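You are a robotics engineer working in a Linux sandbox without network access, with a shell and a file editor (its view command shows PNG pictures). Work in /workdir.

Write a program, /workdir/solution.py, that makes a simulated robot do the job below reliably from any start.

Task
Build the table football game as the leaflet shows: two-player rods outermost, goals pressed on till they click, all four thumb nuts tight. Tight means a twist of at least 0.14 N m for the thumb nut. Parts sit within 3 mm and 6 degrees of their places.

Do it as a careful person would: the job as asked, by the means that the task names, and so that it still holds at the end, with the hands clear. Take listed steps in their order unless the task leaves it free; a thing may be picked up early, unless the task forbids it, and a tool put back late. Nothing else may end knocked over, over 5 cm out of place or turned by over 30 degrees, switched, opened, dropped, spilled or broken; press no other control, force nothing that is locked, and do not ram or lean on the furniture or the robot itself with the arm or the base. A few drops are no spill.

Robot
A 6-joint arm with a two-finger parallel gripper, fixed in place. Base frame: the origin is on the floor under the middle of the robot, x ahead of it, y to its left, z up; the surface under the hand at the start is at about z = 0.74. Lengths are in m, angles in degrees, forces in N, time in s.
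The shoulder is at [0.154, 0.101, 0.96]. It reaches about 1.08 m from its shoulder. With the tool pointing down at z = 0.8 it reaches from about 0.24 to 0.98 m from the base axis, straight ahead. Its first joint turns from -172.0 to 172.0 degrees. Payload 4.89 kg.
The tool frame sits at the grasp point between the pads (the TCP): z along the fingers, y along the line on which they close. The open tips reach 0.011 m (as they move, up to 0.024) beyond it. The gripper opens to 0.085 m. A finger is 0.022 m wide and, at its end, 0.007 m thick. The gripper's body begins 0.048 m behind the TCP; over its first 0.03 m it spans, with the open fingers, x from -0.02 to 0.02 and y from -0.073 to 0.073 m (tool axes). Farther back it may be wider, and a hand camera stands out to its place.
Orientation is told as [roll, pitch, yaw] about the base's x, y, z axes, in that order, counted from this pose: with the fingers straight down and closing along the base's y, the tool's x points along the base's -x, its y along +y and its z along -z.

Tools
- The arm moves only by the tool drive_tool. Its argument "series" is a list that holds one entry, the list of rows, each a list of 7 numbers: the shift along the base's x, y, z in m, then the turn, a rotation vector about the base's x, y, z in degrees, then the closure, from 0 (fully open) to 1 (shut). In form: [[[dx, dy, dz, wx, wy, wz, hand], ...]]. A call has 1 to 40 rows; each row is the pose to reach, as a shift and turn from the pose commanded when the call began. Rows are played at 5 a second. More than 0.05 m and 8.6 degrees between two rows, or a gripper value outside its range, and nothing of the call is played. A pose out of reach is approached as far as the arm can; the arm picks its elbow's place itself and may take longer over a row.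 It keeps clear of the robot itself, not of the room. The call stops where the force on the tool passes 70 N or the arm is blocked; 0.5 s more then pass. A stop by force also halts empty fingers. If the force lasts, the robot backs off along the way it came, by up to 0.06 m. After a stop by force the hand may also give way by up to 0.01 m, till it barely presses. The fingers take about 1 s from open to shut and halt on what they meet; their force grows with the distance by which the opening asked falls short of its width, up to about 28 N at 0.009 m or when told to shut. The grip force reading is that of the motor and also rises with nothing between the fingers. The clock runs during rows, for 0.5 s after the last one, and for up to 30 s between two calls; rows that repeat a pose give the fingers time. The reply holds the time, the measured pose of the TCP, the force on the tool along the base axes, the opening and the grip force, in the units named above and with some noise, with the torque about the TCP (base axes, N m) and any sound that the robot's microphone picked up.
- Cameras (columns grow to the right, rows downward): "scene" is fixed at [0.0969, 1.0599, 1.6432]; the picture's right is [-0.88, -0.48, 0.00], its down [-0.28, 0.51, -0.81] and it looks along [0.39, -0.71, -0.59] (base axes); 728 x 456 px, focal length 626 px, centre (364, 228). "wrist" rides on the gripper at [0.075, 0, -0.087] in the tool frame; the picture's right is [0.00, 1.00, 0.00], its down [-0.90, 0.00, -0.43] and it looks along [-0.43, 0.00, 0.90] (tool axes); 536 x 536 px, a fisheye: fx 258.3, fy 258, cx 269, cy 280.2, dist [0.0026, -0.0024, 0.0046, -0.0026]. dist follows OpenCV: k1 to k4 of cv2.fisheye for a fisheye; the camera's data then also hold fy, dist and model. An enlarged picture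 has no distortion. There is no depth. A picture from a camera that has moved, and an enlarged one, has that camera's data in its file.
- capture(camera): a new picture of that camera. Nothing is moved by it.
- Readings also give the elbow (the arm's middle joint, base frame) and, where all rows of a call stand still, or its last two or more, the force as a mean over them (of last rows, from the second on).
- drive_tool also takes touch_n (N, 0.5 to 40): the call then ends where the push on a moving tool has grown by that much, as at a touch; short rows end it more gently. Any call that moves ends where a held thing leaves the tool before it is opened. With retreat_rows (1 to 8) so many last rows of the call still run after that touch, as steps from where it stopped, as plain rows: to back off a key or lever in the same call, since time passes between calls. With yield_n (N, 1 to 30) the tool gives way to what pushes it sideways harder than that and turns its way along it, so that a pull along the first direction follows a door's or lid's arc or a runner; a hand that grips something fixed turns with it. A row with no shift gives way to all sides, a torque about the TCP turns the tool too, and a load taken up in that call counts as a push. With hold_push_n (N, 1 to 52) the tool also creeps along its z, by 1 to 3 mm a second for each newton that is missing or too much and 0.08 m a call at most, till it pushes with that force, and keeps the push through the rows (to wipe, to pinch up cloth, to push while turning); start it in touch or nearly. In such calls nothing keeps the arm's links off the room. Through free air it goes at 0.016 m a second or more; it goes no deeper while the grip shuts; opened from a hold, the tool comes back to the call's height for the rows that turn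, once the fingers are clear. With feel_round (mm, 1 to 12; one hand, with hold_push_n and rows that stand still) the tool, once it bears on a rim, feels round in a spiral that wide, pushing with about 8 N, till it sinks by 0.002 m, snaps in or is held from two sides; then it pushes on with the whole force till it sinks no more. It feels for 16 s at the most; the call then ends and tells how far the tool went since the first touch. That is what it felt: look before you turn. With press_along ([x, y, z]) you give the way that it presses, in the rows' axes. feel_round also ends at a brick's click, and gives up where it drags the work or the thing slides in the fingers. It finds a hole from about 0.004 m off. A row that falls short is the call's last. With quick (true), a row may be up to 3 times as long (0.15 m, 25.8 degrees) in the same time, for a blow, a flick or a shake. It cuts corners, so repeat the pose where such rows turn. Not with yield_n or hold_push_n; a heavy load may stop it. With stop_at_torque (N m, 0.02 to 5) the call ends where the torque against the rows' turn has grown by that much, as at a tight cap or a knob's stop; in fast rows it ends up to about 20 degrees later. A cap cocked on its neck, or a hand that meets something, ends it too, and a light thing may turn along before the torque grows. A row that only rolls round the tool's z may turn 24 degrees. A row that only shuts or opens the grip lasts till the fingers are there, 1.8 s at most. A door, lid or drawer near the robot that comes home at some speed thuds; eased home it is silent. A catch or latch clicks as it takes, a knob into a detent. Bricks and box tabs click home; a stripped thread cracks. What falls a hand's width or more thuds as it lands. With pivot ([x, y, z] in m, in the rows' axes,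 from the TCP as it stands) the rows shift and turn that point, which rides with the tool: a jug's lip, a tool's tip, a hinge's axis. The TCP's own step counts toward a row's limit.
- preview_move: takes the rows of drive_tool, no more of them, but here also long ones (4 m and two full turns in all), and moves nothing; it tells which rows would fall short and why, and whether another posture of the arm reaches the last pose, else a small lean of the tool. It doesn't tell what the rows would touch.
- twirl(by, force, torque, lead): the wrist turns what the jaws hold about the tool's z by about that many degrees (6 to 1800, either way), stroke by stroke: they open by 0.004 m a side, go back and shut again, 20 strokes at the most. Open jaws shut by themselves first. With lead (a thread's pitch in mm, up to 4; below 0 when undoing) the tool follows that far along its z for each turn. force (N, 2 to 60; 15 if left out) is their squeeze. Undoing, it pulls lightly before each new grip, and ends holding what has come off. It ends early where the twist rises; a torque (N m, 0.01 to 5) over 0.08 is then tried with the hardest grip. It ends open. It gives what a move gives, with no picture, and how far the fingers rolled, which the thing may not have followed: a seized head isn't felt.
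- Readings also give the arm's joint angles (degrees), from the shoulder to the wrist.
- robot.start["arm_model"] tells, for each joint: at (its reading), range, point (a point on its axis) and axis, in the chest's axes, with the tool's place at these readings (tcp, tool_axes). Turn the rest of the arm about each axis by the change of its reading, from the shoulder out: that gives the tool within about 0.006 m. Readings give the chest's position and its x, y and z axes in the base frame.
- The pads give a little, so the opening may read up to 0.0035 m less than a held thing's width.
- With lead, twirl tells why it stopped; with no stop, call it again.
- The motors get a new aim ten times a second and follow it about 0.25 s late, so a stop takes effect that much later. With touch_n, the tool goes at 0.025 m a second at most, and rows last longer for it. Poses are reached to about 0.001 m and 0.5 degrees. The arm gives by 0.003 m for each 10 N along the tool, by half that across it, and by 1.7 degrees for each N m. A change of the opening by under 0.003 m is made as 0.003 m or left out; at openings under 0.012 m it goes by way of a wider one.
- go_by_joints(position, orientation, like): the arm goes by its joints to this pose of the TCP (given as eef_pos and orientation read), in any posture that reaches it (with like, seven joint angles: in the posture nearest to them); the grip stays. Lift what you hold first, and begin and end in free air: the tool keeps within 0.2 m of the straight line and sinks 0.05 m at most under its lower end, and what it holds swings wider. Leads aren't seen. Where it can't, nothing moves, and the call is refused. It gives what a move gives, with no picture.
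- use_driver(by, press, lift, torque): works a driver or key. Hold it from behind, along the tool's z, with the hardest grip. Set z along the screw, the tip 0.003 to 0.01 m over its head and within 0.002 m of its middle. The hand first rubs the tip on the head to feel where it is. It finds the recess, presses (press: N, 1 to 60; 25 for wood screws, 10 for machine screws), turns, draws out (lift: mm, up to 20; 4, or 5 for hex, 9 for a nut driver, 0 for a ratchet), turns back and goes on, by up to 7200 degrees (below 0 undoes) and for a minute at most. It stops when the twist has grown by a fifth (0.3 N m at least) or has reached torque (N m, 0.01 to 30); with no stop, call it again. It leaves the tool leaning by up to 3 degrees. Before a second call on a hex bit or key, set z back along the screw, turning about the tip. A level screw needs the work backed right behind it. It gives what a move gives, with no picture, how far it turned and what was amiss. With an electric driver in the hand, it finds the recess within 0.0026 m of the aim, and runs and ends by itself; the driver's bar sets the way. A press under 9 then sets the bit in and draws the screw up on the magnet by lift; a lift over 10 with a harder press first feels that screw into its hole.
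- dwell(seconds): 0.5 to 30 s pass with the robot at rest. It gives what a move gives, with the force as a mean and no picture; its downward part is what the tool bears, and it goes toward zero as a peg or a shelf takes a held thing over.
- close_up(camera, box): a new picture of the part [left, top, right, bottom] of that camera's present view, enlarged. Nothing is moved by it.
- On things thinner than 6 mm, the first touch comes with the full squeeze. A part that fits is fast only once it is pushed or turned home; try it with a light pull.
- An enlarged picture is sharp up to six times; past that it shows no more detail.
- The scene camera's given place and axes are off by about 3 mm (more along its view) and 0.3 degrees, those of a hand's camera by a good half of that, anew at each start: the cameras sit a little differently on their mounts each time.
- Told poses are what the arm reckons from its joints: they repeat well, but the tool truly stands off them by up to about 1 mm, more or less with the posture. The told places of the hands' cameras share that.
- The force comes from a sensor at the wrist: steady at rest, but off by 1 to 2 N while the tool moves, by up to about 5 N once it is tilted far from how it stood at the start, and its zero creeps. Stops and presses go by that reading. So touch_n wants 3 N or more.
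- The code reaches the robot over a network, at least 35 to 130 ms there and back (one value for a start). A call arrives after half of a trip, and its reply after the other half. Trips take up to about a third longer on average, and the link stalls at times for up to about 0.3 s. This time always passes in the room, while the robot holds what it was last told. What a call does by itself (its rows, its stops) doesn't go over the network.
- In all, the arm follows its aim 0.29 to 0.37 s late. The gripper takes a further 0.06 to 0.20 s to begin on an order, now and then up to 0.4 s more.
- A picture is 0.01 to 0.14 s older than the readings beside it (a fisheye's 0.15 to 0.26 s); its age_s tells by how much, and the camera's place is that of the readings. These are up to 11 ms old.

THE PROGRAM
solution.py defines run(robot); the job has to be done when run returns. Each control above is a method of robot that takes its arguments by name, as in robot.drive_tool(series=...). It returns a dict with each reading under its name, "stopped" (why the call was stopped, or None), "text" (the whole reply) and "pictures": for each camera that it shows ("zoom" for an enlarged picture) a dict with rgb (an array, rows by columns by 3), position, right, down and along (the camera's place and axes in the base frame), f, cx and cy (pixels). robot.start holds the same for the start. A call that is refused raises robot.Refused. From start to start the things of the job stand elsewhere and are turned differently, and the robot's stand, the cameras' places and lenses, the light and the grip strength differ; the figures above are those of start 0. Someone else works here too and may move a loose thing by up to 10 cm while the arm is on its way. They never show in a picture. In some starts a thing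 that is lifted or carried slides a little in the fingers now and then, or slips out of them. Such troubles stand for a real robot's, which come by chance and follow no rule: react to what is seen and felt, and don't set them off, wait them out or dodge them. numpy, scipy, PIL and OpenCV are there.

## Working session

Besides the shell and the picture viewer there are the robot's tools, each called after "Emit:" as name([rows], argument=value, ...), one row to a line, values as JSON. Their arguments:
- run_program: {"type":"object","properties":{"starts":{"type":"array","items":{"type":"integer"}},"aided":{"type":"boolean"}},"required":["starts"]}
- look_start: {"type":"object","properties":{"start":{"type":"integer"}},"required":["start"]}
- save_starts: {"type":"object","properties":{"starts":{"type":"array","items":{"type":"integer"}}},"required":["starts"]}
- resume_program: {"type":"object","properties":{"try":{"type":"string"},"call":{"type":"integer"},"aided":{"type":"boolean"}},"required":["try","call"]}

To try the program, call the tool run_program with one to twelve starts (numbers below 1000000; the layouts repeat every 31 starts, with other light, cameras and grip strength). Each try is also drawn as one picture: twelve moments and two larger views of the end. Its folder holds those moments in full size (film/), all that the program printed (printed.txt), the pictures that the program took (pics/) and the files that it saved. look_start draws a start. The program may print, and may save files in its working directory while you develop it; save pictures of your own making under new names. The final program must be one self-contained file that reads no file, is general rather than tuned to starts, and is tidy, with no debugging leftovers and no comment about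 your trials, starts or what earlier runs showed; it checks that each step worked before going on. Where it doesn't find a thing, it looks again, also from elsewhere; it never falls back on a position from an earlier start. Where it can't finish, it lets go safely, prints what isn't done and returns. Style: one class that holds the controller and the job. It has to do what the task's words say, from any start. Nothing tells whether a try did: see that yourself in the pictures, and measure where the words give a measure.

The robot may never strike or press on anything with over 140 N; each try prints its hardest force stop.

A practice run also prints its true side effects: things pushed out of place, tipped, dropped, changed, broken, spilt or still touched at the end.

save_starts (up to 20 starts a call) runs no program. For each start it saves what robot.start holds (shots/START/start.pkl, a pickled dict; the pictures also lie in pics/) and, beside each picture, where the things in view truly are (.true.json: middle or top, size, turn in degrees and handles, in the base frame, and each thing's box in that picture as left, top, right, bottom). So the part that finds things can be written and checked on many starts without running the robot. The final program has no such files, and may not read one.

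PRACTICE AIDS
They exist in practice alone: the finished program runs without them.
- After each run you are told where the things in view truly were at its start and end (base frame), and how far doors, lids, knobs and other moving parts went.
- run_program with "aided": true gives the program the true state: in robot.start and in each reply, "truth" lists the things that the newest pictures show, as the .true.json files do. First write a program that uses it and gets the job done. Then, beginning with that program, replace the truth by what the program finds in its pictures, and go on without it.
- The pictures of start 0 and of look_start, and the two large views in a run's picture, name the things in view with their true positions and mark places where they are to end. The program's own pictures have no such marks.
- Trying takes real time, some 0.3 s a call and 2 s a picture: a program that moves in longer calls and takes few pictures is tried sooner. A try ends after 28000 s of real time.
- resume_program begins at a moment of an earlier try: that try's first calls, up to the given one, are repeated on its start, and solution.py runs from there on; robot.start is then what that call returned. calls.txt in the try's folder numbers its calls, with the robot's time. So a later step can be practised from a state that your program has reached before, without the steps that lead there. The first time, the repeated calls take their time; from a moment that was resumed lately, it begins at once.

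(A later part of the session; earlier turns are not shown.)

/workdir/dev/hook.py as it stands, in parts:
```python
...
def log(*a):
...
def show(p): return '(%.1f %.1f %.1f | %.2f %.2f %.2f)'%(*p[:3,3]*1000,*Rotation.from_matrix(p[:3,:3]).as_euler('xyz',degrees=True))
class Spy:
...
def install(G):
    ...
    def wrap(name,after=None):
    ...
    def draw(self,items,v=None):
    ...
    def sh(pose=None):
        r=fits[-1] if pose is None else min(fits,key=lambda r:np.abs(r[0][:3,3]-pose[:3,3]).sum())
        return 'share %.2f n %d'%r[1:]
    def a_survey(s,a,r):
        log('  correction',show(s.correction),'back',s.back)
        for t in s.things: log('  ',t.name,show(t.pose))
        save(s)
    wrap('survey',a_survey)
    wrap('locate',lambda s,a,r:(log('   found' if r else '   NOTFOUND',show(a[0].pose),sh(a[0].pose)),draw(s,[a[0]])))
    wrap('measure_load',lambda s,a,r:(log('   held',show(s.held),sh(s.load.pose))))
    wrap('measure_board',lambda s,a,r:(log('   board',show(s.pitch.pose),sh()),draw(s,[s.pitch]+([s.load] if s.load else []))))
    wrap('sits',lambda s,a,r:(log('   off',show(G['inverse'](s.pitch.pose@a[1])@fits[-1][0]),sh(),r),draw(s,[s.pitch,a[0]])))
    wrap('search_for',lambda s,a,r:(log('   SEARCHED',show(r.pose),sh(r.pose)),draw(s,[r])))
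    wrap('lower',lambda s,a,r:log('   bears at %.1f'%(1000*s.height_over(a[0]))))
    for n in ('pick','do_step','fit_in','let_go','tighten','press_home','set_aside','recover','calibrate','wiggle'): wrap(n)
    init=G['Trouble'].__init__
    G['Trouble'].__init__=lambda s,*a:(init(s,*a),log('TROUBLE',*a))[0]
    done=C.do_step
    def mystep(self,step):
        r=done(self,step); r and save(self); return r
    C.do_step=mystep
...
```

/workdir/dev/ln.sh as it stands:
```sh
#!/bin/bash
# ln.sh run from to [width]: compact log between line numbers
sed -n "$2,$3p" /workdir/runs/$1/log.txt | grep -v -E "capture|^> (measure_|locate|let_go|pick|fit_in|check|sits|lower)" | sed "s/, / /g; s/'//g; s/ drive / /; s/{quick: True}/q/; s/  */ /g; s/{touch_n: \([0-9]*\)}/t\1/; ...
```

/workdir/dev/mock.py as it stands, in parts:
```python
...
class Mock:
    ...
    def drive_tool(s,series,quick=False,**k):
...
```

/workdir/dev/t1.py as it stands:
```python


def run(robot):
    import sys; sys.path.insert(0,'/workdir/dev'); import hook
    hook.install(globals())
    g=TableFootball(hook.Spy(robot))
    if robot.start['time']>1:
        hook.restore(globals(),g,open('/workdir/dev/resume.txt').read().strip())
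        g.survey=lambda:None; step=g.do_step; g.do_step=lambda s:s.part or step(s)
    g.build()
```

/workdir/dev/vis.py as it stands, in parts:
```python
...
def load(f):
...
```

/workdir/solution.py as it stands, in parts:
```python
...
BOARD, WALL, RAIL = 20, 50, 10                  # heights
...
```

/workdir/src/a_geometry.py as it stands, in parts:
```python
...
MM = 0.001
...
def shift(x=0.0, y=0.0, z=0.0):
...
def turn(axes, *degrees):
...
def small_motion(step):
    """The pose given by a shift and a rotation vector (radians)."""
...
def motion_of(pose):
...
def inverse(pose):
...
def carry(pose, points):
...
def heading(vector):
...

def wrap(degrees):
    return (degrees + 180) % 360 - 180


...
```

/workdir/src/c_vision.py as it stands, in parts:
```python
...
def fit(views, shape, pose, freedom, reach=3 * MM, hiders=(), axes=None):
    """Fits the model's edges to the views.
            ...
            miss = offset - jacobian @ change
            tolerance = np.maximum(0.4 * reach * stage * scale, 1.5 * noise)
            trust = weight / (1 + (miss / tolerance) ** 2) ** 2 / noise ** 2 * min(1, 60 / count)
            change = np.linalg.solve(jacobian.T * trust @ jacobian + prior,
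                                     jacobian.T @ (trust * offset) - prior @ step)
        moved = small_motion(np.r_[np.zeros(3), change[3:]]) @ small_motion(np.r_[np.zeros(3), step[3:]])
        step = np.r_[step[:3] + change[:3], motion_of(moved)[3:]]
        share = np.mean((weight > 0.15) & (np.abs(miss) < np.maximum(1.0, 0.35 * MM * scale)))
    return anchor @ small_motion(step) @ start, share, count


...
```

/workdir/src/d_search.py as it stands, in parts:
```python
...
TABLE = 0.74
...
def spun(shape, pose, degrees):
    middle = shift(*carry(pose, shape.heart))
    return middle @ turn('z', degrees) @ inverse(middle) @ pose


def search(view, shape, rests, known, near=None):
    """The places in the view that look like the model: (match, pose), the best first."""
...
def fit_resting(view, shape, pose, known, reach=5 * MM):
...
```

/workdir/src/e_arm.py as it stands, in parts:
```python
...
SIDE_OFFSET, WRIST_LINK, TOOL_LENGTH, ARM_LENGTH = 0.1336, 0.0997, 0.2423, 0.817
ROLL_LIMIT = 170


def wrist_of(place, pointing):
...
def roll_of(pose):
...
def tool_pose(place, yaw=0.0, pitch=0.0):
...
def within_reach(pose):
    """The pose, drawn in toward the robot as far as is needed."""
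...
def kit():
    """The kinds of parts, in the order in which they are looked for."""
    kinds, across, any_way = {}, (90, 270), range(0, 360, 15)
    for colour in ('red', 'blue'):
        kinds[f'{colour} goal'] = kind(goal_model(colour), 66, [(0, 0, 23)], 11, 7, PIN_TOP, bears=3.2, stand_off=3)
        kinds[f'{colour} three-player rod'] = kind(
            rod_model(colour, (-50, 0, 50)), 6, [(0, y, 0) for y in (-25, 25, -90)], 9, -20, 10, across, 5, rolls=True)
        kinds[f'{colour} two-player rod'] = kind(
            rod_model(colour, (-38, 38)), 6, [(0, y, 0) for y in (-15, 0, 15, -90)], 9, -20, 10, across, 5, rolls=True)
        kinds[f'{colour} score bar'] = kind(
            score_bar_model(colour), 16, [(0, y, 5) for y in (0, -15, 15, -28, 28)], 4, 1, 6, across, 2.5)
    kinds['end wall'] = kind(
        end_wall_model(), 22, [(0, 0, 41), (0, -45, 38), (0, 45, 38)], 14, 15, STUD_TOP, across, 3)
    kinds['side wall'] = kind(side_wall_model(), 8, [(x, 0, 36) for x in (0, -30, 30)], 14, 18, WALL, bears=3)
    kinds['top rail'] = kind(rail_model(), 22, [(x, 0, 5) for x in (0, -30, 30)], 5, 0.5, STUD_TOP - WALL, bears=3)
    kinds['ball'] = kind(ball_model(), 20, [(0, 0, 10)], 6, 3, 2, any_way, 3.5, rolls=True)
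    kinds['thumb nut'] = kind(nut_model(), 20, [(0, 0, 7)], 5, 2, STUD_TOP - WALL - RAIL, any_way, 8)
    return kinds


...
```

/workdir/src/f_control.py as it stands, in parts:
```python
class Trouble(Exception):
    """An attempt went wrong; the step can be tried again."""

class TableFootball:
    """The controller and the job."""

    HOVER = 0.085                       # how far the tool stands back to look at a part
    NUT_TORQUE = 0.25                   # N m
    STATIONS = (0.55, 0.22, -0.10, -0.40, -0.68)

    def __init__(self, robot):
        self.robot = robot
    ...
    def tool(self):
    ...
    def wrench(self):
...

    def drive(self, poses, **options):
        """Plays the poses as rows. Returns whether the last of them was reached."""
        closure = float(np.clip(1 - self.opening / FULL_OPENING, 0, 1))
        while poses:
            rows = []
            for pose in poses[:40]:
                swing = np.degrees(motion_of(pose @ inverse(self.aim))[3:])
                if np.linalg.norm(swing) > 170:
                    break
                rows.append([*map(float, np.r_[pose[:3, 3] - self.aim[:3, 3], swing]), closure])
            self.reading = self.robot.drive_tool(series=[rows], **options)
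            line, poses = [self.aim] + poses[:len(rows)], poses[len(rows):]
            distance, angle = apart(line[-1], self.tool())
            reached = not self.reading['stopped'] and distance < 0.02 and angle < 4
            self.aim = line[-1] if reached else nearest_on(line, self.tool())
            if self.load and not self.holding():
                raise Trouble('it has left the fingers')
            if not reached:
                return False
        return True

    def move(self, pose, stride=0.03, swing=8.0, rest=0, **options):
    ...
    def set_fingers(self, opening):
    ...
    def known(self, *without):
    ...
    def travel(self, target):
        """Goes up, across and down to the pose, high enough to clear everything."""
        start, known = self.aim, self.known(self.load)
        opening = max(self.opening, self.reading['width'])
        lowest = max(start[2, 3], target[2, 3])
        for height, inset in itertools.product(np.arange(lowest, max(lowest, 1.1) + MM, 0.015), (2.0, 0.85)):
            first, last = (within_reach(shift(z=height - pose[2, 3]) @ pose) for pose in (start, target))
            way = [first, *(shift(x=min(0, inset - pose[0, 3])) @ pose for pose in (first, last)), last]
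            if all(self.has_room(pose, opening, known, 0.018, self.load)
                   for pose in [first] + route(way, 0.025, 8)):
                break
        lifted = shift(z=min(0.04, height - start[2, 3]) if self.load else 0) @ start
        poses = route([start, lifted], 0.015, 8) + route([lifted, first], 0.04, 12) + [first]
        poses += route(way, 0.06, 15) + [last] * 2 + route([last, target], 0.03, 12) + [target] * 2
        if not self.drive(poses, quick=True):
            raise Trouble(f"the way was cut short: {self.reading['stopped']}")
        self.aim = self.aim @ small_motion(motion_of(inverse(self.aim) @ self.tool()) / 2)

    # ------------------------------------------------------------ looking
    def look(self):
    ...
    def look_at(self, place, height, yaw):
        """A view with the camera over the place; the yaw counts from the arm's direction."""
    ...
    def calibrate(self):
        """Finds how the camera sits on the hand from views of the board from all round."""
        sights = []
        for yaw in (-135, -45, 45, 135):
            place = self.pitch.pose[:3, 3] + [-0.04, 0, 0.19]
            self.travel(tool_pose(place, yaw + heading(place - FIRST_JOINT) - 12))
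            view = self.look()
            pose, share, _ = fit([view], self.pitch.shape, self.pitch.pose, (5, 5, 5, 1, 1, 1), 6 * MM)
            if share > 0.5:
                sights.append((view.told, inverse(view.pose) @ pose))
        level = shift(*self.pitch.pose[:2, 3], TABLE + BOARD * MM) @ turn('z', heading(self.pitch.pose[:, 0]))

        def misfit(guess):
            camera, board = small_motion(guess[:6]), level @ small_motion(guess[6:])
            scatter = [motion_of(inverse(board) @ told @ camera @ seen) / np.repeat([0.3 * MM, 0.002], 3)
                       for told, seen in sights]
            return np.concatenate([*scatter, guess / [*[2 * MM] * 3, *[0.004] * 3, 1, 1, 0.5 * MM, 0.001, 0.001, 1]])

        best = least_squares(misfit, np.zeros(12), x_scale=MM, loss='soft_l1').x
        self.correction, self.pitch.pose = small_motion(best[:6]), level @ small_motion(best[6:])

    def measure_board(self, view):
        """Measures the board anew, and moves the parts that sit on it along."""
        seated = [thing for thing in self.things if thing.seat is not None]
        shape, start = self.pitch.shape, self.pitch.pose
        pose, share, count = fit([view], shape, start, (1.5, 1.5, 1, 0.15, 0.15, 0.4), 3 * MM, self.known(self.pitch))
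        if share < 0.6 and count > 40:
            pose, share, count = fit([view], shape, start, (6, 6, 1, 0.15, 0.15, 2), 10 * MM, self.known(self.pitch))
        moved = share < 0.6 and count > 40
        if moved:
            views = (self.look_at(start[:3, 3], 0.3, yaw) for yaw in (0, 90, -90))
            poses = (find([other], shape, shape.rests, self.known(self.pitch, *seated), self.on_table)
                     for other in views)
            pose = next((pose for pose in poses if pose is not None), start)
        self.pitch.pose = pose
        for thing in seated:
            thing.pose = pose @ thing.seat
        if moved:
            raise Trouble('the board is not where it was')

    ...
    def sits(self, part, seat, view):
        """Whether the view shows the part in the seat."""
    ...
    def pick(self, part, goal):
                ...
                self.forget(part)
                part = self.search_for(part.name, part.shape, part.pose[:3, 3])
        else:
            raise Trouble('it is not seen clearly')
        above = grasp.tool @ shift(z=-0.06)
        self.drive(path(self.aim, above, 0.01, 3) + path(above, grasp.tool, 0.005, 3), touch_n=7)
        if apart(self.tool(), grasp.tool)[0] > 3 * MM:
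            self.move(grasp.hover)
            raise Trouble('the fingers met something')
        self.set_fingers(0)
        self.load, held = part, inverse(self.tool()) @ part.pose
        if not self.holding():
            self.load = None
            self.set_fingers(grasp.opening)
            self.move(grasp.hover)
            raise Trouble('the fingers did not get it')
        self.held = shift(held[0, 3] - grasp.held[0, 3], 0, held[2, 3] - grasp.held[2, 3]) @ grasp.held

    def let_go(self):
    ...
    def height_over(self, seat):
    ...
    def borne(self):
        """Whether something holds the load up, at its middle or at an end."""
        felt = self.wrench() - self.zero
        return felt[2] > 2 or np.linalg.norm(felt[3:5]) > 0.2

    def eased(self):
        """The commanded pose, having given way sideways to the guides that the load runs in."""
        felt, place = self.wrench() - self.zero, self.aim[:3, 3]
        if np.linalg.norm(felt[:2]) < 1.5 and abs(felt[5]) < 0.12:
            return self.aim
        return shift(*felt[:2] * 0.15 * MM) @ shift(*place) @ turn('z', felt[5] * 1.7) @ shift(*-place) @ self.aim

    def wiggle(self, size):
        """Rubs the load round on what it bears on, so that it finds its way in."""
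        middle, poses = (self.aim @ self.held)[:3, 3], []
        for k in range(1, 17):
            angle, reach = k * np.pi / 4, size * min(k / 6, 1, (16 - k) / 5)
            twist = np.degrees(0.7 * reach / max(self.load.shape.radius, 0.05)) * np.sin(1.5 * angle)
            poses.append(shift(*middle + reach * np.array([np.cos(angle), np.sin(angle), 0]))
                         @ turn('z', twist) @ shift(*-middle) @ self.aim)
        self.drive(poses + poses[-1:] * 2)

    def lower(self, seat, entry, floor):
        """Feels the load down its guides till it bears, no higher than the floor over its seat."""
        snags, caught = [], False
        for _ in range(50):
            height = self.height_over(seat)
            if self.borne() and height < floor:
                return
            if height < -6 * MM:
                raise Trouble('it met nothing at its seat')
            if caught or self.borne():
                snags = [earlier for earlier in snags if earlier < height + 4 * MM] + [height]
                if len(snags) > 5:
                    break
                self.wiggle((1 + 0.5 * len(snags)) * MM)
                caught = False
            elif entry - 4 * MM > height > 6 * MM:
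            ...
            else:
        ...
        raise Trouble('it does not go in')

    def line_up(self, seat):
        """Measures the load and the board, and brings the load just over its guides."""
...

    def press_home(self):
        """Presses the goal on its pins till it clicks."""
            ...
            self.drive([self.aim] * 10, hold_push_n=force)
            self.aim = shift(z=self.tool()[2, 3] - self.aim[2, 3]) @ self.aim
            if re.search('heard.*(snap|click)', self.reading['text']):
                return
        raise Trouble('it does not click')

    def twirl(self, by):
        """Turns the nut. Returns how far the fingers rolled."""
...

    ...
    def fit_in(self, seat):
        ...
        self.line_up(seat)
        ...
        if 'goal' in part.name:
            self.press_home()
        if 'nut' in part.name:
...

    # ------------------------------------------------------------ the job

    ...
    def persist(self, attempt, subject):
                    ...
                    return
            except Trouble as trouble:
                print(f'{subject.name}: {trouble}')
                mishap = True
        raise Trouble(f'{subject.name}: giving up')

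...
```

View /workdir/dev/a.png

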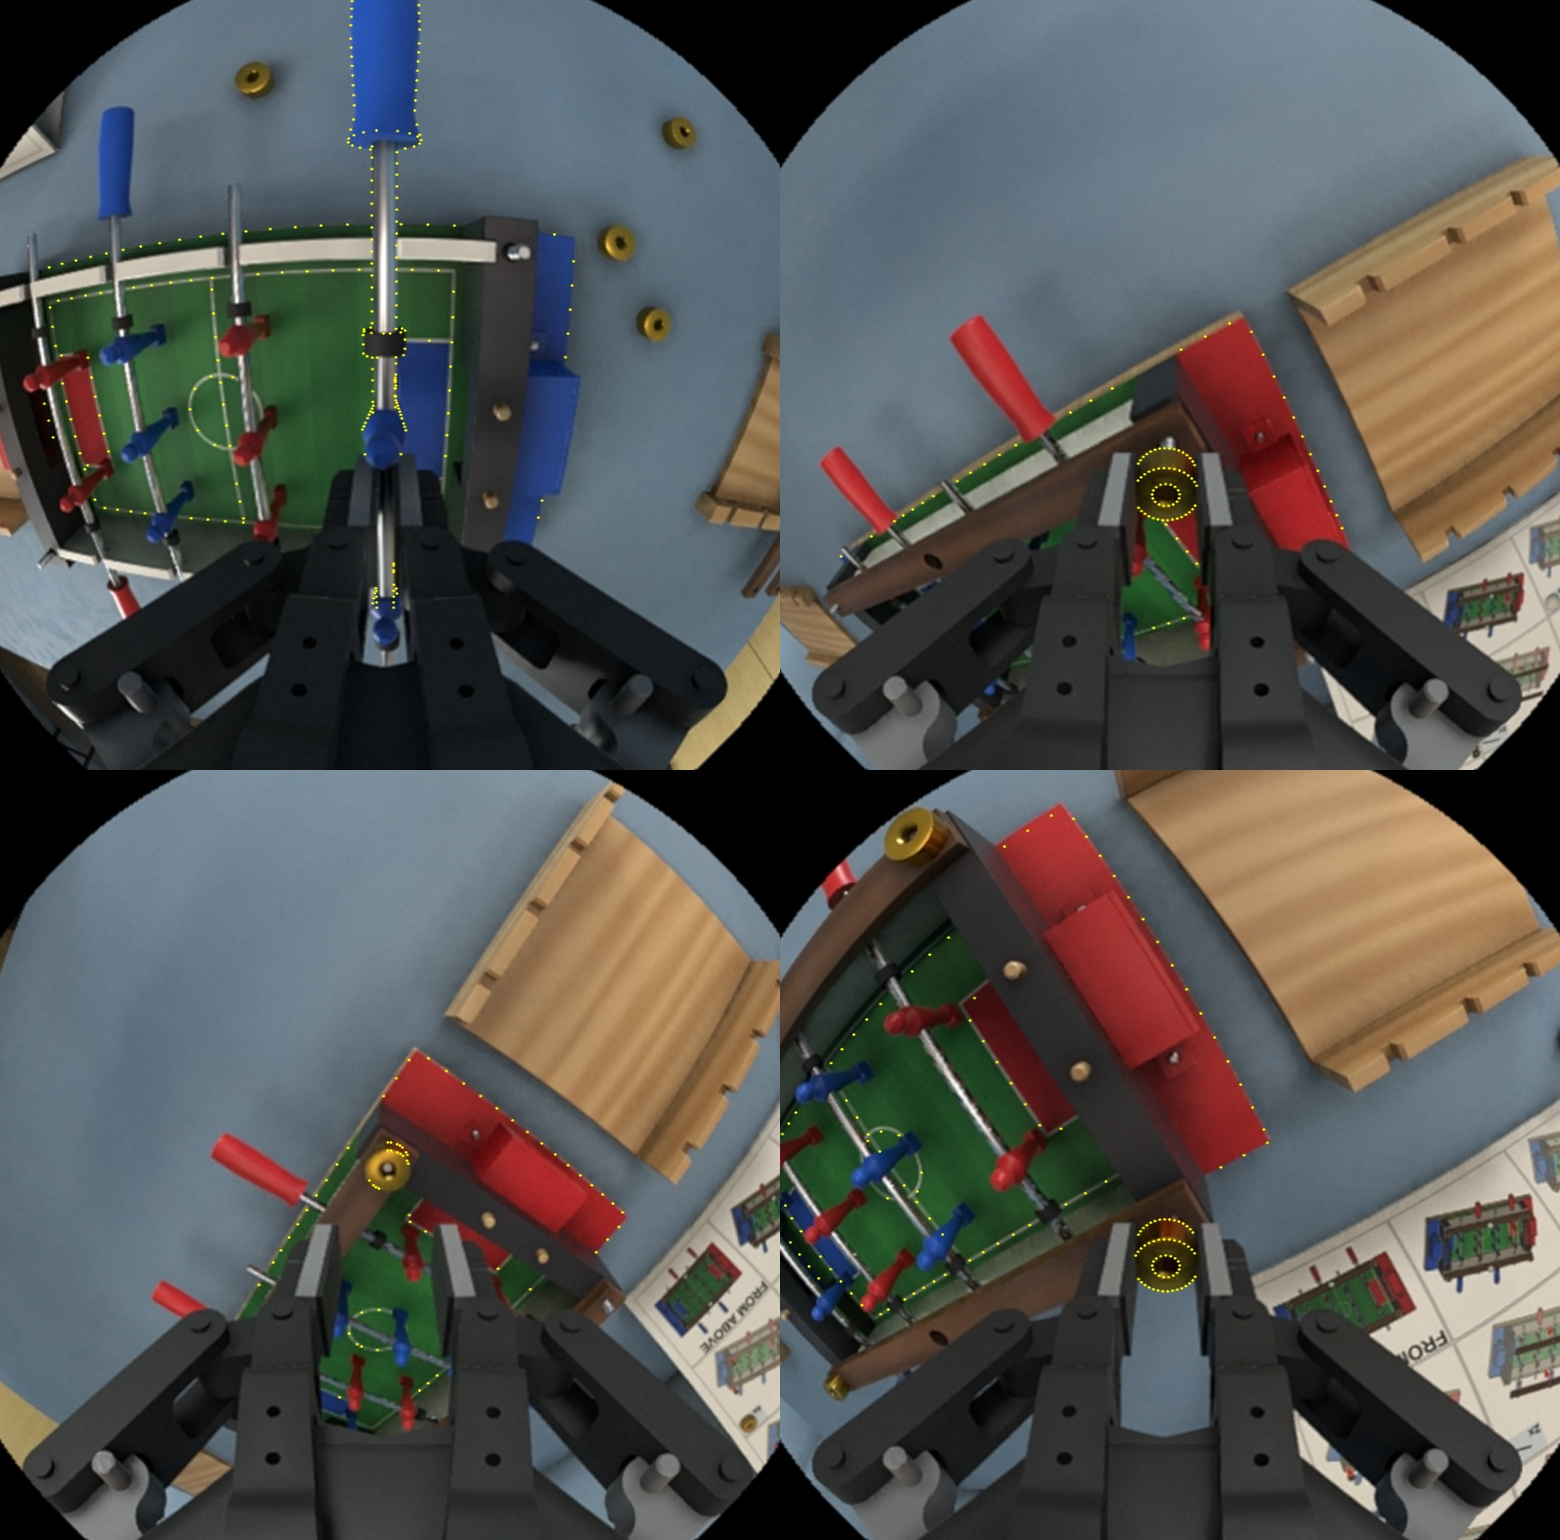

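```bash
cd /workdir && python - <<'EOF'
import pickle,numpy as np,glob,re
for f in sorted(glob.glob('runs/015_start0/state*.pkl'),key=lambda f:int(re.findall(r'\d+',f)[-1]))[-6:]:
    R=pickle.load(open(f,'rb'))['things'][0]['pose'][:3,:3]; print(f,np.abs(R.T@R-np.eye(3)).max())
EOF
grep -E "held|do_step|TROUBLE|bears| off " runs/015_start0/log.txt | head -60 | cut -c1-80 | paste -sd' ' | sed 's/> do_step/\n/g; s/  */ /g'; echo;  grep -E "held|do_step|TROUBLE|bears| off " runs/015_start2/log.txt | head -70 | cut -c1-80 | paste -sd' ' | sed 's/> do_step/\n/g; s/  */ /g'
```

```text
runs/015_start0/state217.pkl 1.3966634404560807e-07
runs/015_start0/state251.pkl 3.7709846985034545e-06
runs/015_start0/state266.pkl 3.3938349175532956e-05
runs/015_start0/state282.pkl 0.0003054036589764664
runs/015_start0/state299.pkl 0.002745276317303369
runs/015_start0/state317.pkl 0.02443786818301963

 end wall held (-0.4 0.0 51.3 | -179.99 -0.07 89.74) share 0.93 n 285 bears at 1.0 off (0.2 -0.4 0.3 | -0.10 -0.04 -0.17) share 0.95 n 414 True 
 end wall held (7.9 0.4 49.2 | -169.15 -0.02 89.82) share 0.84 n 374 bears at 0.7 off (-0.4 -0.1 -0.5 | -1.28 0.58 -0.29) share 0.89 n 476 True bears at 0.0 
 side wall held (-0.5 -0.3 45.5 | 179.93 0.03 -0.16) share 0.95 n 251 bears at 0.6 off (-0.3 0.5 0.1 | 0.21 0.22 -0.26) share 0.97 n 463 True 
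 side wall held (0.6 -0.4 46.0 | 179.99 0.27 179.96) share 0.89 n 256 bears at 0.6 off (0.3 -0.0 0.3 | -0.30 -0.13 0.03) share 0.96 n 479 True 
 red goal held (-0.0 -0.3 28.7 | -179.87 1.06 -179.97) share 0.96 n 227 bears at 1.4 off (0.3 0.2 -0.4 | 0.49 -0.16 0.32) share 0.84 n 247 True 
 blue goal TROUBLE the fingers met something 
 blue goal TROUBLE the fingers met something 
 blue goal TROUBLE it has slid in the fingers 
 blue goal held (0.5 -0.5 32.0 | -179.91 3.49 -0.11) share 0.91 n 302 bears at 1.2 off (0.3 0.4 0.4 | 0.47 -0.73 0.06) share 0.87 n 83 True 
 red three-player rod TROUBLE the fingers met something 
 red three-player rod TROUBLE the fingers met something 
 red three-player rod held (-25.0 0.5 14.4 | -179.86 0.50 -90.04) share 0.82 n 308 bears at 2.4 off (-0.0 0.7 1.1 | -0.06 -0.13 0.17) share 0.65 n 531 True 
 red two-player rod held (-14.3 0.6 13.6 | -179.18 0.12 -90.12) share 0.84 n 299 bears at 1.6 off (-0.2 0.3 0.1 | -0.05 1.23 -0.26) share 0.58 n 547 True 
 blue three-player rod #197 t460.8 drive 17 {'quick': True} [620.1, 230.8, 901.5] [0.3, 0.2, -2.3] F [0 TROUBLE it has left the fingers 
 blue three-player rod held (-26.1 0.1 14.5 | -179.09 0.17 -90.01) share 0.78 n 315 bears at 0.8 off (0.0 -0.6 0.3 | -0.40 0.07 0.05) share 0.70 n 529 True 
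 blue two-player rod TROUBLE it has slid in the fingers 
 blue two-player rod held (-15.3 -0.4 7.6 | -176.07 -0.61 -89.91) share 0.75 n 310 TROUBLE it does not go in 
 blue two-player rod held (-15.4 -0.2 8.2 | -173.69 -0.78 -90.03) share 0.71 n 312 bears at 4.9 off (-0.5 -0.3 0.1 | -0.23 -1.19 0.10) share 0.69 n 508 True 
 top rail


 end wall TROUBLE it has slid in the fingers 
 end wall held (-1.9 -0.2 56.9 | 179.84 -0.12 -89.82) share 0.89 n 301 bears at 0.2 off (0.4 0.3 -0.2 | 0.23 -0.05 -0.09) share 0.89 n 418 True 
 end wall held (1.9 1.0 51.4 | 179.92 -0.14 -89.74) share 0.89 n 310 bears at 0.6 off (-0.7 -0.3 0.1 | 0.10 0.71 -0.15) share 0.93 n 411 True bears at -0.0 
 side wall held (0.3 0.9 45.7 | 179.90 0.46 -179.80) share 0.88 n 276 bears at 0.5 off (0.4 0.6 -0.3 | -0.17 -0.25 -0.14) share 0.95 n 473 True 
 side wall held (-3.4 0.8 46.8 | -179.86 -0.84 0.24) share 0.93 n 284 bears at -1.0 off (1.2 0.4 -0.0 | 0.16 0.24 -0.24) share 0.96 n 473 True 
 red goal held (0.0 -0.5 29.7 | 179.98 0.59 0.10) share 0.81 n 299 bears at 1.1 off (0.1 0.1 0.2 | -0.19 -0.30 0.29) share 0.84 n 93 True 
 blue goal TROUBLE the fingers met something 
 blue goal held (0.5 -0.5 26.9 | 179.99 1.76 -179.87) share 0.91 n 226 bears at 1.6 off (0.2 -0.2 -0.3 | -0.32 0.35 0.36) share 0.84 n 240 True 
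 red three-player rod TROUBLE the fingers met something 
 red three-player rod held (-25.0 -0.6 11.5 | -179.27 0.22 -89.74) share 0.85 n 299 bears at 1.1 off (-0.2 0.3 0.5 | -0.36 0.15 -0.03) share 0.77 n 528 True 
 red two-player rod held (-14.7 -0.3 14.1 | 179.87 -0.19 -89.81) share 0.83 n 284 bears at 0.9 off (-0.2 0.0 0.0 | -0.13 1.26 0.01) share 0.74 n 545 True 
 blue three-player rod held (-22.4 0.9 13.7 | -178.98 0.01 -89.79) share 0.81 n 332 bears at 1.8 off (-0.0 -0.5 0.6 | -0.23 0.28 -0.00) share 0.74 n 530 True 
 blue two-player rod held (14.7 -0.5 19.2 | 168.43 1.28 89.96) share 0.87 n 235 bears at 1.1 off (-1.4 -0.4 0.1 | -0.40 1.91 0.68) share 0.54 n 448 True 
 top rail held (1.1 1.0 24.4 | 179.99 -0.17 179.98) share 0.94 n 301 bears at 0.2 off (0.3 0.3 -0.7 | -0.06 -0.29 0.15) share 0.93 n 482 True 
 top rail held (-1.4 0.9 24.3 | -179.99 -0.26 0.11) share 0.92 n 308 bears at 1.0 off (-0.8 0.3 0.3 | -0.01 0.12 -0.03) share 0.94 n 481 True 
 thumb nut held (-0.9 -0.1 26.1 | 179.97 -0.04 60.00) share 0.86 n 63 bears at 6.4 off (-0.1 0.0 0.5 | -0.07 0.05 -0.00) share 0.75 n 73 True 
 thumb nut held (2.0 0.1 26.5 | -179.99 0.02 -165.00) share 0.83 n 63 bears at 7.4 off (0.8 1.7 0.1 | 0.04 -0.04 0.00) share 0.51 n 80 True 
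 thumb nut bears at 0.3 
 thumb nut held (0.2 -0.2 25.7 | -179.97 -0.01 135.00) share 0.77 n 62 TROUBLE it does not go in 
 thumb nut held (1.8 -0.2 25.5 | -179.98 0.05 135.00) share 0.71 n 63
```

```bash
cd /workdir && python - <<'EOF'
import re
def sub(f,a,b):
    s=open(f).read(); assert s.count(a)==1,(f,a,s.count(a)); open(f,'w').write(s.replace(a,b))
c='src/c_vision.py'; f='src/f_control.py'; e='src/e_arm.py'
sub(c,"    return anchor @ small_motion(step) @ start, share, count","    return small_motion(motion_of(anchor @ small_motion(step) @ start)), share, count")
sub(f,"        self.aim = self.aim @ small_motion(motion_of(inverse(self.aim) @ self.tool()) / 2)\n",
"""        off, play = motion_of(inverse(self.aim) @ self.tool()), np.repeat([MM, 0.008], 3)
        self.aim = self.aim @ small_motion(off - off.clip(-play, play) / 2)
""")
sub(f,"            self.reading = self.robot.drive_tool(series=[rows], **options)\n","            self.order(self.robot.drive_tool, series=[rows], **options)\n")
sub(f,'''    def drive(self, poses, **options):''','''    def order(self, control, **arguments):
        try:
            self.reading = control(**arguments)
        except self.robot.Refused as refusal:
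            raise Trouble(f'a move was refused: {refusal}')

    def drive(self, poses, **options):''')
# board prior
sub(f,"        shape, start = self.pitch.shape, self.pitch.pose\n        pose, share, count = fit([view], shape, start, (1.5, 1.5, 1, 0.15, 0.15, 0.4)",
      "        shape, start = self.pitch.shape, levelled(self.pitch.pose, TABLE + BOARD * MM)\n        pose, share, count = fit([view], shape, start, (1.5, 1.5, 0.7, 0.1, 0.1, 0.4)")
sub(f,"(6, 6, 1, 0.15, 0.15, 2)","(6, 6, 0.7, 0.1, 0.1, 2)")
sub(f,"        level = shift(*self.pitch.pose[:2, 3], TABLE + BOARD * MM) @ turn('z', heading(self.pitch.pose[:, 0]))\n","        level = levelled(self.pitch.pose, TABLE + BOARD * MM)\n")
sub('src/a_geometry.py','''def wrap(degrees):
    return (degrees + 180) % 360 - 180
''','''def levelled(pose, height):
    return shift(*pose[:2, 3], height) @ turn('z', heading(pose[:, 0]))


def about(place, degrees):
    """A turn about the upright through the place."""
    return shift(*place) @ turn('z', degrees) @ shift(*-place)
''')
sub('src/d_search.py','''    middle = shift(*carry(pose, shape.heart))
    return middle @ turn('z', degrees) @ inverse(middle) @ pose''','''    return about(carry(pose, shape.heart), degrees) @ pose''')
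sub(f,'''        felt, place = self.wrench() - self.zero, self.aim[:3, 3]
''','''        felt = self.wrench() - self.zero
''')
sub(f,"shift(*place) @ turn('z', felt[5] * 1.7) @ shift(*-place) @ self.aim","about(self.aim[:3, 3], felt[5] * 1.7) @ self.aim")
sub(f,'''            poses.append(shift(*middle + reach * np.array([np.cos(angle), np.sin(angle), 0]))
                         @ turn('z', twist) @ shift(*-middle) @ self.aim)''','''            poses.append(shift(reach * np.cos(angle), reach * np.sin(angle)) @ about(middle, twist) @ self.aim)''')
sub(f,"            if self.borne() and height < floor:","            if self.borne() and height < floor * (1 + 0.2 * len(snags)):")
sub(e,"any_way, 8)","any_way, 7.2)")
# look before closing
sub(f,'''            raise Trouble('the fingers met something')
        self.set_fingers(0)''','''            raise Trouble('the fingers met something')
        pose, share, _ = fit_resting(self.look(), part.shape, part.pose, self.known(part), 3 * MM)
        if share < 0.45 or np.linalg.norm((pose - part.pose)[:2, 3]) > 4 * MM:
            self.move(grasp.hover)
            raise Trouble('it is no longer between the fingers')
        self.set_fingers(0)''')
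sub(f,'''            self.aim = shift(z=self.tool()[2, 3] - self.aim[2, 3]) @ self.aim
            if re.search('heard.*(snap|click)', self.reading['text']):
                return
''','''            self.aim = shift(z=self.tool()[2, 3] - self.aim[2, 3] - force * GIVE) @ self.aim
            if re.search('heard.*(snap|click)', self.reading['text']):
                return
            if self.height_over(seat) > 4.5 * MM:
                break
''')
sub(f,"def press_home(self):","def press_home(self, seat):")
sub(f,"self.press_home()","self.press_home(seat)")
sub(e,"ROLL_LIMIT = 170\n","ROLL_LIMIT = 170\nGIVE = 0.3 * MM                         # how far the arm gives along the tool, for each newton\n")
s=open(f).read()
a=s.index("    def twirl(self, by):"); b=s.index("    # ------------------------------------------------------------ the job")
s=s[:a]+'''    def start_thread(self):
        """Turns the nut back, then on to its thread without letting go, and tries it with a light pull."""
        stud, start = carry(self.tool() @ self.held, self.load.shape.middle), self.aim
        back, on = (limit - roll_of(start) for limit in (5 - ROLL_LIMIT, ROLL_LIMIT - 5))
        poses = [about(stud, -angle) @ start for angle in np.linspace(0, back, 18)]
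        poses += [shift(z=(back - angle) / 360 * MM) @ about(stud, -angle) @ start
                  for angle in np.linspace(back, on, 20)]
        self.drive(poses[:18], quick=True)
        self.drive(poses[18:] + poses[-1:] * 2, quick=True)
        self.move(shift(z=(self.wrench()[2] - self.zero[2] + 4) * GIVE) @ self.eased(), rest=3)
        pull = self.zero[2] - self.wrench()[2]
        if pull < 1.5:
            raise Trouble('it has not caught its thread')
        self.move(shift(z=-pull * GIVE) @ self.aim)

    def tighten(self):
        """Runs the nut down its stud till it is tight."""
        nut, self.load = self.load, None
        nut.pose = self.tool() @ self.held
        self.set_fingers(0.03)
        self.move(tool_pose([*carry(nut.pose, nut.shape.middle)[:2], self.aim[2, 3]], heading(-self.aim[:, 0])))
        rolled = 0
        while rolled < 4000:
            self.order(self.robot.twirl, by=1800, force=15, torque=self.NUT_TORQUE, lead=1.0)
            self.aim, self.opening = self.tool(), 0.03
            rolled += max(self.reading['fingers rolled'], 100)
            if self.reading['stopped'] and rolled > 1200:
                break
        tight = 'twist' in (self.reading['stopped'] or '')
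        self.move(shift(z=0.05) @ self.aim, 0.012)
        if not tight:
            raise Failure('a thumb nut does not get tight')

    def fit_in(self, seat):
        """Sets the load into its seat and makes sure that it sits."""
        part, kind = self.load, self.kinds[self.load.name]
        self.line_up(seat)
        self.lower(seat, kind.entry, kind.bears)
        if 'nut' in part.name:
            self.start_thread()
            self.tighten()
        elif 'goal' in part.name:
            self.press_home(seat)
            self.let_go()
        else:
            self.let_go()
            view = self.look()
            self.measure_board(view)
            views = itertools.chain([view], (self.look_at(part.pose[:3, 3], 0.2, yaw) for yaw in (90, -90)))
            if not any(self.sits(part, seat, view) for view in views):
                raise Trouble('it does not sit in its place')
        part.pose, part.seat = self.pitch.pose @ seat, seat

'''+s[b:]
s=s.replace('''class TableFootball:''','''class Failure(Exception):
    """The job can not be finished."""


class TableFootball:''')
s=s.replace("raise Trouble(f'{subject.name}: giving up')","raise Failure(f'{subject.name}: giving up')")
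s=s.replace('''        except Trouble as trouble:
            print(trouble)
        self.move(within_reach(shift(z=0.1) @ self.aim))
''','''        except (Trouble, Failure) as failure:
            print(failure)
        self.load = None
        self.move(within_reach(shift(z=0.1) @ self.aim))
''')
open(f,'w').write(s)
h='dev/hook.py'
sub(h,"for n in ('pick',","for n in ('start_thread','pick',")
sub(h,"    wrap('measure_load',lambda s,a,r:(log('   held',show(s.held),sh(s.load.pose))))\n",
"""    ml=C.measure_load
    def myml(s,view):
        before=s.held; pickle.dump({'name':s.load.name,'held':before,'tool':s.tool(),'width':s.reading['width'],'view':{k:(v.astype(np.uint8) if k=='rgb' else v) for k,v in vars(view).items() if k not in('hiders','maps')}},open('load%03d.pkl'%N[0],'wb'))
        try: ml(s,view)
        finally:
            d=s.held[:3,3]-before[:3,3]; r=np.degrees(G['motion_of'](s.held@G['inverse'](before))[3:])
            log('   held',show(s.held),sh(s.load.pose),'slid %.1f %.1f %.1f | %.1f %.1f %.1f'%(*d*1000,*r)); draw(s,[s.load])
    C.measure_load=myml
    fr=G['fit_resting']
    def myfr(view,shape,pose,known,reach=0.005):
        r=fr(view,shape,pose,known,reach)
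        if sys._getframe(1).f_code.co_name=='pick': log('   preclose',show(r[0]),'share %.2f n %d'%r[1:])
        return r
    G['fit_resting']=myfr
""")
EOF
grep -n "wrap(" src/*.py; dev/build.sh dev/t1.py; echo /workdir/runs/015_start0/state282.pkl > dev/resume.txt; sed -n 280,284p runs/015_start0/calls.txt | cut -c1-150; python -c "import ast;ast.parse(open('solution.py').read())"
```

```text
280 656.9 s drive_tool
281 658.9 s drive_tool
282 659.0 s capture
283 663.1 s drive_tool
284 663.2 s capture
```

Emit:
resume_program(try="015_start0", call=282)

```text
start 0: the program ran to its end; ended at 1738 s after 152 calls; force stops 0; side effects: none; picture: runs/016_start0/film.png
truly, at the start (base frame, m): end wall middle [0.977, -0.25, 0.768], turned 8.0 degrees; side wall middle [0.644, -0.556, 0.773], turned -13.0 degrees; top rail middle [0.62, -0.663, 0.769], turned -13.0 degrees; red score bar middle [0.654, 0.386, 0.753], turned 87.0 degrees; small white ball middle [0.81, 0.277, 0.75], turned 122.0 degrees; end wall middle [0.49, -0.129, 0.768], turned 156.0 degrees; side wall middle [0.632, -0.61, 0.773], turned -13.0 degrees; top rail middle [0.608, -0.716, 0.769], turned -13.0 degrees; blue score bar middle [0.487, 0.428, 0.753], turned -164.0 degrees; small white ball middle [0.785, 0.382, 0.762], turned -95.0 degrees; red two-player rod middle [0.626, 0.142, 0.78], turned -86.0 degrees; blue three-player rod middle [0.62, 0.242, 0.78], turned -86.0 degrees; red three-player rod middle [0.629, 0.092, 0.78], turned -86.0 degrees; blue two-player rod middle [0.667, 0.443, 0.771], turned -92.0 degrees; red goal middle [0.359, 0.271, 0.757], turned 43.0 degrees; blue goal middle [0.669, 0.311, 0.757], turned -88.0 degrees
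truly, at the end (base frame, m): end wall middle [0.663, -0.305, 0.788], turned 90.0 degrees; side wall middle [0.752, -0.159, 0.785], turned -90.0 degrees; top rail middle [0.752, -0.16, 0.815], turned 90.0 degrees; red score bar middle [0.664, -0.014, 0.823], turned -90.0 degrees; small white ball middle [0.752, -0.16, 0.828], turned -145.0 degrees; end wall middle [0.664, -0.014, 0.788], turned -90.0 degrees; side wall middle [0.576, -0.16, 0.785], turned 90.0 degrees; top rail middle [0.575, -0.16, 0.815], turned 90.0 degrees; blue score bar middle [0.663, -0.305, 0.823], turned -90.0 degrees; small white ball middle [0.575, -0.16, 0.828], turned -135.0 degrees; red two-player rod middle [0.639, -0.064, 0.793], turned -90.0 degrees; blue three-player rod middle [0.689, -0.128, 0.793], turned 90.0 degrees; red three-player rod middle [0.639, -0.192, 0.793], turned -90.0 degrees; blue two-player rod middle [0.689, -0.258, 0.793], turned 90.0 degrees; red goal middle [0.664, 0.014, 0.777], turned -90.0 degrees; blue goal middle [0.663, -0.333, 0.777], turned -90.0 degrees
Not done: []
```

```bash
cd /workdir; dev/ln.sh 016_start0 1 48 200; echo ...;  grep -E "held|do_step|TROUBLE|bears| off |preclose|board|twirl" runs/016_start0/log.txt | sed 's/.*fingers rolled/rolled/' | cut -c1-110 | paste -sd' ' | sed 's/> do_step/\n/g; s/  */ /g'
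```

```text
> do_step thumb nut
#283 12 q [858.2 -179.0 851.1] [-0.1 0.2 -75.2] F [0.3 -0.17 0.13] T [0.0 0.01 0.01] w38.4 
 view 1
 found (859.1 -179.2 740.2 | 0.00 0.00 0.00) share 0.89 n 95
#285 15 t7 [859.4 -179.6 766.0] [-0.1 -0.2 -74.7] F [0.1 -0.1 0.4] T [0.01 0.0 0.0] w38.4 
 view 2
 preclose (858.8 -179.4 740.6 | 0.02 0.06 0.00) share 0.82 n 95
#287 2 [859.4 -179.6 766.2] [0.0 -0.2 -74.7] F [0.04 -0.02 0.56] T [0.03 0.04 0.0] w20.7 g28 
#288 15 q [751.3 -304.2 866.1] [0.0 0.3 -30.1] F [0.5 -0.2 -0.1] T [0.02 0.07 0.01] w20.7 g28 
 view 3
 held (0.5 0.3 25.9 | -180.00 0.00 105.00) share 0.87 n 62 slid 0.0 0.3 -0.1 | -0.0 0.0 0.0
 board (662.3 -158.6 760.0 | -0.00 -0.01 -90.02) share 0.94 n 315
#290 6 t7 [750.6 -304.2 855.1] [0.0 0.3 -30.1] F [0.13 -0.01 0.13] T [0.0 0.01 0.0] w20.7 g28 
#291 4 [750.7 -304.3 852.3] [0.0 0.3 -30.1] F [0.67 -0.07 -0.79] T [0.03 0.07 0.01] w20.7 g28 
#292 4 [750.8 -304.3 852.3] [0.0 0.3 -30.1] F [-0.03 0.16 2.81] T [0.02 0.05 0.01] w20.7 g28 
 bears at 6.4
> start_thread
#293 18 q [750.5 -304.2 850.8] [0.1 -0.3 130.9] F [-0.1 -0.4 -0.2] T [0.02 0.01 -0.21] w19.7 g28 
#294 10 q [750.8 -304.7 850.3] [0.1 0.0 -25.0] F [0.2 -0.7 0.3] T [-0.01 0.03 0.03] w19.7 g28 
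#295 9 q [750.3 -304.4 850.0] [-0.1 -0.2 178.6] F [1.3 -2.8 -0.2] T [0.06 -0.07 0.0] w19.7 g28 
#296 3 q [750.2 -304.3 849.9] [-0.1 -0.1 161.1] F [1.86 -3.17 -0.01] T [0.06 -0.04 0.0] w19.7 g28 
#297 4 [750.3 -304.3 849.9] [-0.1 -0.1 161.3] F [0.12 -0.88 -2.3] T [0.04 0.02 -0.03] w19.7 g28 
#298 1 [750.3 -304.3 849.9] [-0.1 -0.1 161.3] F [-0.5 -0.5 -2.6] T [0.04 -0.07 -0.04] w19.7 g28 
> tighten
#299 2 [750.2 -304.3 851.1] [-0.1 -0.1 161.3] F [0.12 -0.26 -0.4] T [0.01 0.04 -0.03] w29.6 
#300 1 [750.7 -305.3 851.1] [-0.1 -0.1 161.3] F [0.2 -0.1 0.4] T [0.02 0.03 -0.03] w29.6 
#301 twirl {by: 1800 force: 15 torque: 0.25 lead: 1.0} [751.3 -304.6 847.8] [-0.7 -0.6 171.4] F [0.09 0.08 0.24] T [-0.04 -0.03 -0.01] w29.6 fingers rolled: 890.0 strokes: 6
#302 twirl {by: 1800 force: 15 torque: 0.25 lead: 1.0} [750.8 -304.4 845.8] [-0.3 -0.2 171.3] F [0.07 -0.04 0.51] T [-0.04 0.02 -0.01] w29.6 fingers rolled: 900.0 strokes: 6
#303 twirl {by: 1800 force: 15 torque: 0.25 lead: 1.0} [750.6 -304.1 845.6] [-0.2 0.6 -36.0] F [0.2 -0.18 0.4] T [0.0 -0.02 -0.02] w29.9 STOP the twist at the wrist rose to the torque asked for finger
#304 5 [750.3 -304.0 895.3] [-0.2 0.6 -36.0] F [0.3 -0.3 0.4] T [0.04 0.04 -0.04] w29.9 
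SAVED 304 cpu 3
> do_step thumb nut
#305 9 q [719.5 -419.9 850.8] [-0.1 -0.1 -44.5] F [0.16 0.05 0.46] T [-0.04 -0.03 0.0] w37.7 
 view 4
 found (719.0 -420.7 740.4 | 0.00 0.00 0.00) share 0.95 n 94
#307 15 t7 [718.6 -420.4 767.1] [0.0 -0.1 -45.0] F [-0.1 0.0 0.7] T [-0.01 -0.02 -0.01] w37.7 
...

 thumb nut preclose (858.8 -179.4 740.6 | 0.02 0.06 0.00) share 0.82 n 95 held (0.5 0.3 25.9 | -180.00 0.00 105.00) share 0.87 n 62 slid 0.0 0.3 -0.1 | -0.0 0.0 0.0 > measure_board board (662.3 -158.6 760.0 | -0.00 -0.01 -90.02) share 0.94 n 315 bears at 6.4 rolled: 890.0 strokes: 6 rolled: 900.0 strokes: 6 rolled: 361.0 strokes: 8 stopped: the twist at the wrist rose to the torque asked for 
 thumb nut preclose (719.2 -420.5 740.8 | 0.07 -0.02 0.01) share 0.90 n 94 held (-0.6 0.3 26.5 | 179.97 0.05 135.00) share 0.86 n 65 slid -0.2 0.3 -0.3 | -0.0 -0.1 0.0 > measure_board board (662.7 -158.8 760.4 | 0.01 -0.01 -89.98) share 0.96 n 138 bears at 6.5 rolled: 890.0 strokes: 6 rolled: 900.0 strokes: 6 rolled: 419.0 strokes: 9 stopped: the twist at the wrist rose to the torque asked for 
 thumb nut preclose (847.9 -436.9 740.6 | 0.04 0.05 -0.00) share 0.85 n 94 held (1.1 0.2 26.2 | -180.00 -0.03 -105.00) share 0.87 n 63 slid 0.8 0.2 -0.2 | -0.0 0.0 -0.0 > measure_board board (662.3 -159.2 760.0 | -0.01 -0.02 -89.99) share 0.79 n 214 bears at 6.4 rolled: 890.0 strokes: 6 rolled: 900.0 strokes: 6 rolled: 181.0 strokes: 4 stopped: the twist at the wrist rose to the torque asked for 
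 thumb nut preclose (765.7 -387.3 740.5 | 0.03 -0.01 0.01) share 0.87 n 94 held (-0.1 -0.2 26.2 | 179.95 0.05 135.00) share 0.89 n 63 slid 0.1 -0.2 -0.2 | -0.0 -0.1 0.0 > measure_board board (662.0 -158.1 760.1 | -0.01 -0.00 -90.10) share 0.99 n 204 bears at 6.1 rolled: 890.0 strokes: 6 rolled: 900.0 strokes: 6 rolled: 721.0 strokes: 7 rolled: 255.0 strokes: 7 stopped: the twist at the wrist rose to the torque asked for 
 red score bar preclose (652.6 385.9 739.8 | 0.09 -0.04 -93.07) share 0.91 n 344 held (1.8 0.7 24.8 | -178.43 -0.08 89.66) share 0.80 n 304 slid 1.7 0.7 -0.4 | 0.1 1.6 -0.3 > measure_board board (662.1 -158.9 760.1 | -0.03 0.04 -90.02) share 0.91 n 155 bears at 1.2 > measure_board board (662.1 -159.1 760.0 | -0.02 0.06 -90.00) share 0.97 n 175 off (0.8 -0.6 -1.3 | 0.00 0.36 -0.08) share 0.84 n 354 True 
 blue score bar preclose (484.5 428.4 739.9 | -0.16 0.01 16.52) share 0.86 n 321 held (-0.6 0.1 25.0 | 179.82 0.04 -90.00) share 0.81 n 276 slid -0.2 0.1 -0.8 | 0.0 0.2 0.0 > measure_board board (661.8 -158.5 760.6 | -0.01 -0.02 -90.00) share 0.74 n 159 bears at -0.4 > measure_board board (661.6 -158.2 760.2 | 0.01 0.02 -90.00) share 0.78 n 196 off (-0.3 -0.2 -1.3 | 0.04 0.04 0.13) share 0.87 n 331 True 
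 ball preclose (808.5 277.7 739.9 | -0.00 0.00 0.00) share 1.00 n 36 held (0.1 0.1 28.1 | -180.00 0.00 60.00) share 0.76 n 29 slid 0.3 0.1 0.1 | 0.0 0.0 -0.0 > measure_board board (661.8 -159.1 760.3 | -0.00 0.03 -90.01) share 0.91 n 237 bears at 0.3 > measure_board board (661.8 -159.1 759.9 | -0.00 0.04 -90.03) share 0.83 n 250 off (0.1 -1.2 -0.9 | 0.00 -0.00 -0.00) share 1.00 n 38 True 
 ball preclose (786.0 383.3 748.3 | 0.00 -0.00 -0.00) share 0.71 n 34 held (-0.9 -0.1 28.4 | -180.00 0.00 -165.00) share 0.61 n 28 slid -0.9 -0.1 -0.1 | -0.0 -0.0 0.0 > measure_board board (661.9 -158.6 760.1 | 0.00 0.02 -90.10) share 0.99 n 141 bears at -2.3 > measure_board board (661.9 -158.4 760.1 | -0.01 0.05 -90.00) share 0.98 n 196 off (0.8 0.0 -0.8 | -0.00 0.00 -0.00) share 1.00 n 38 True
```

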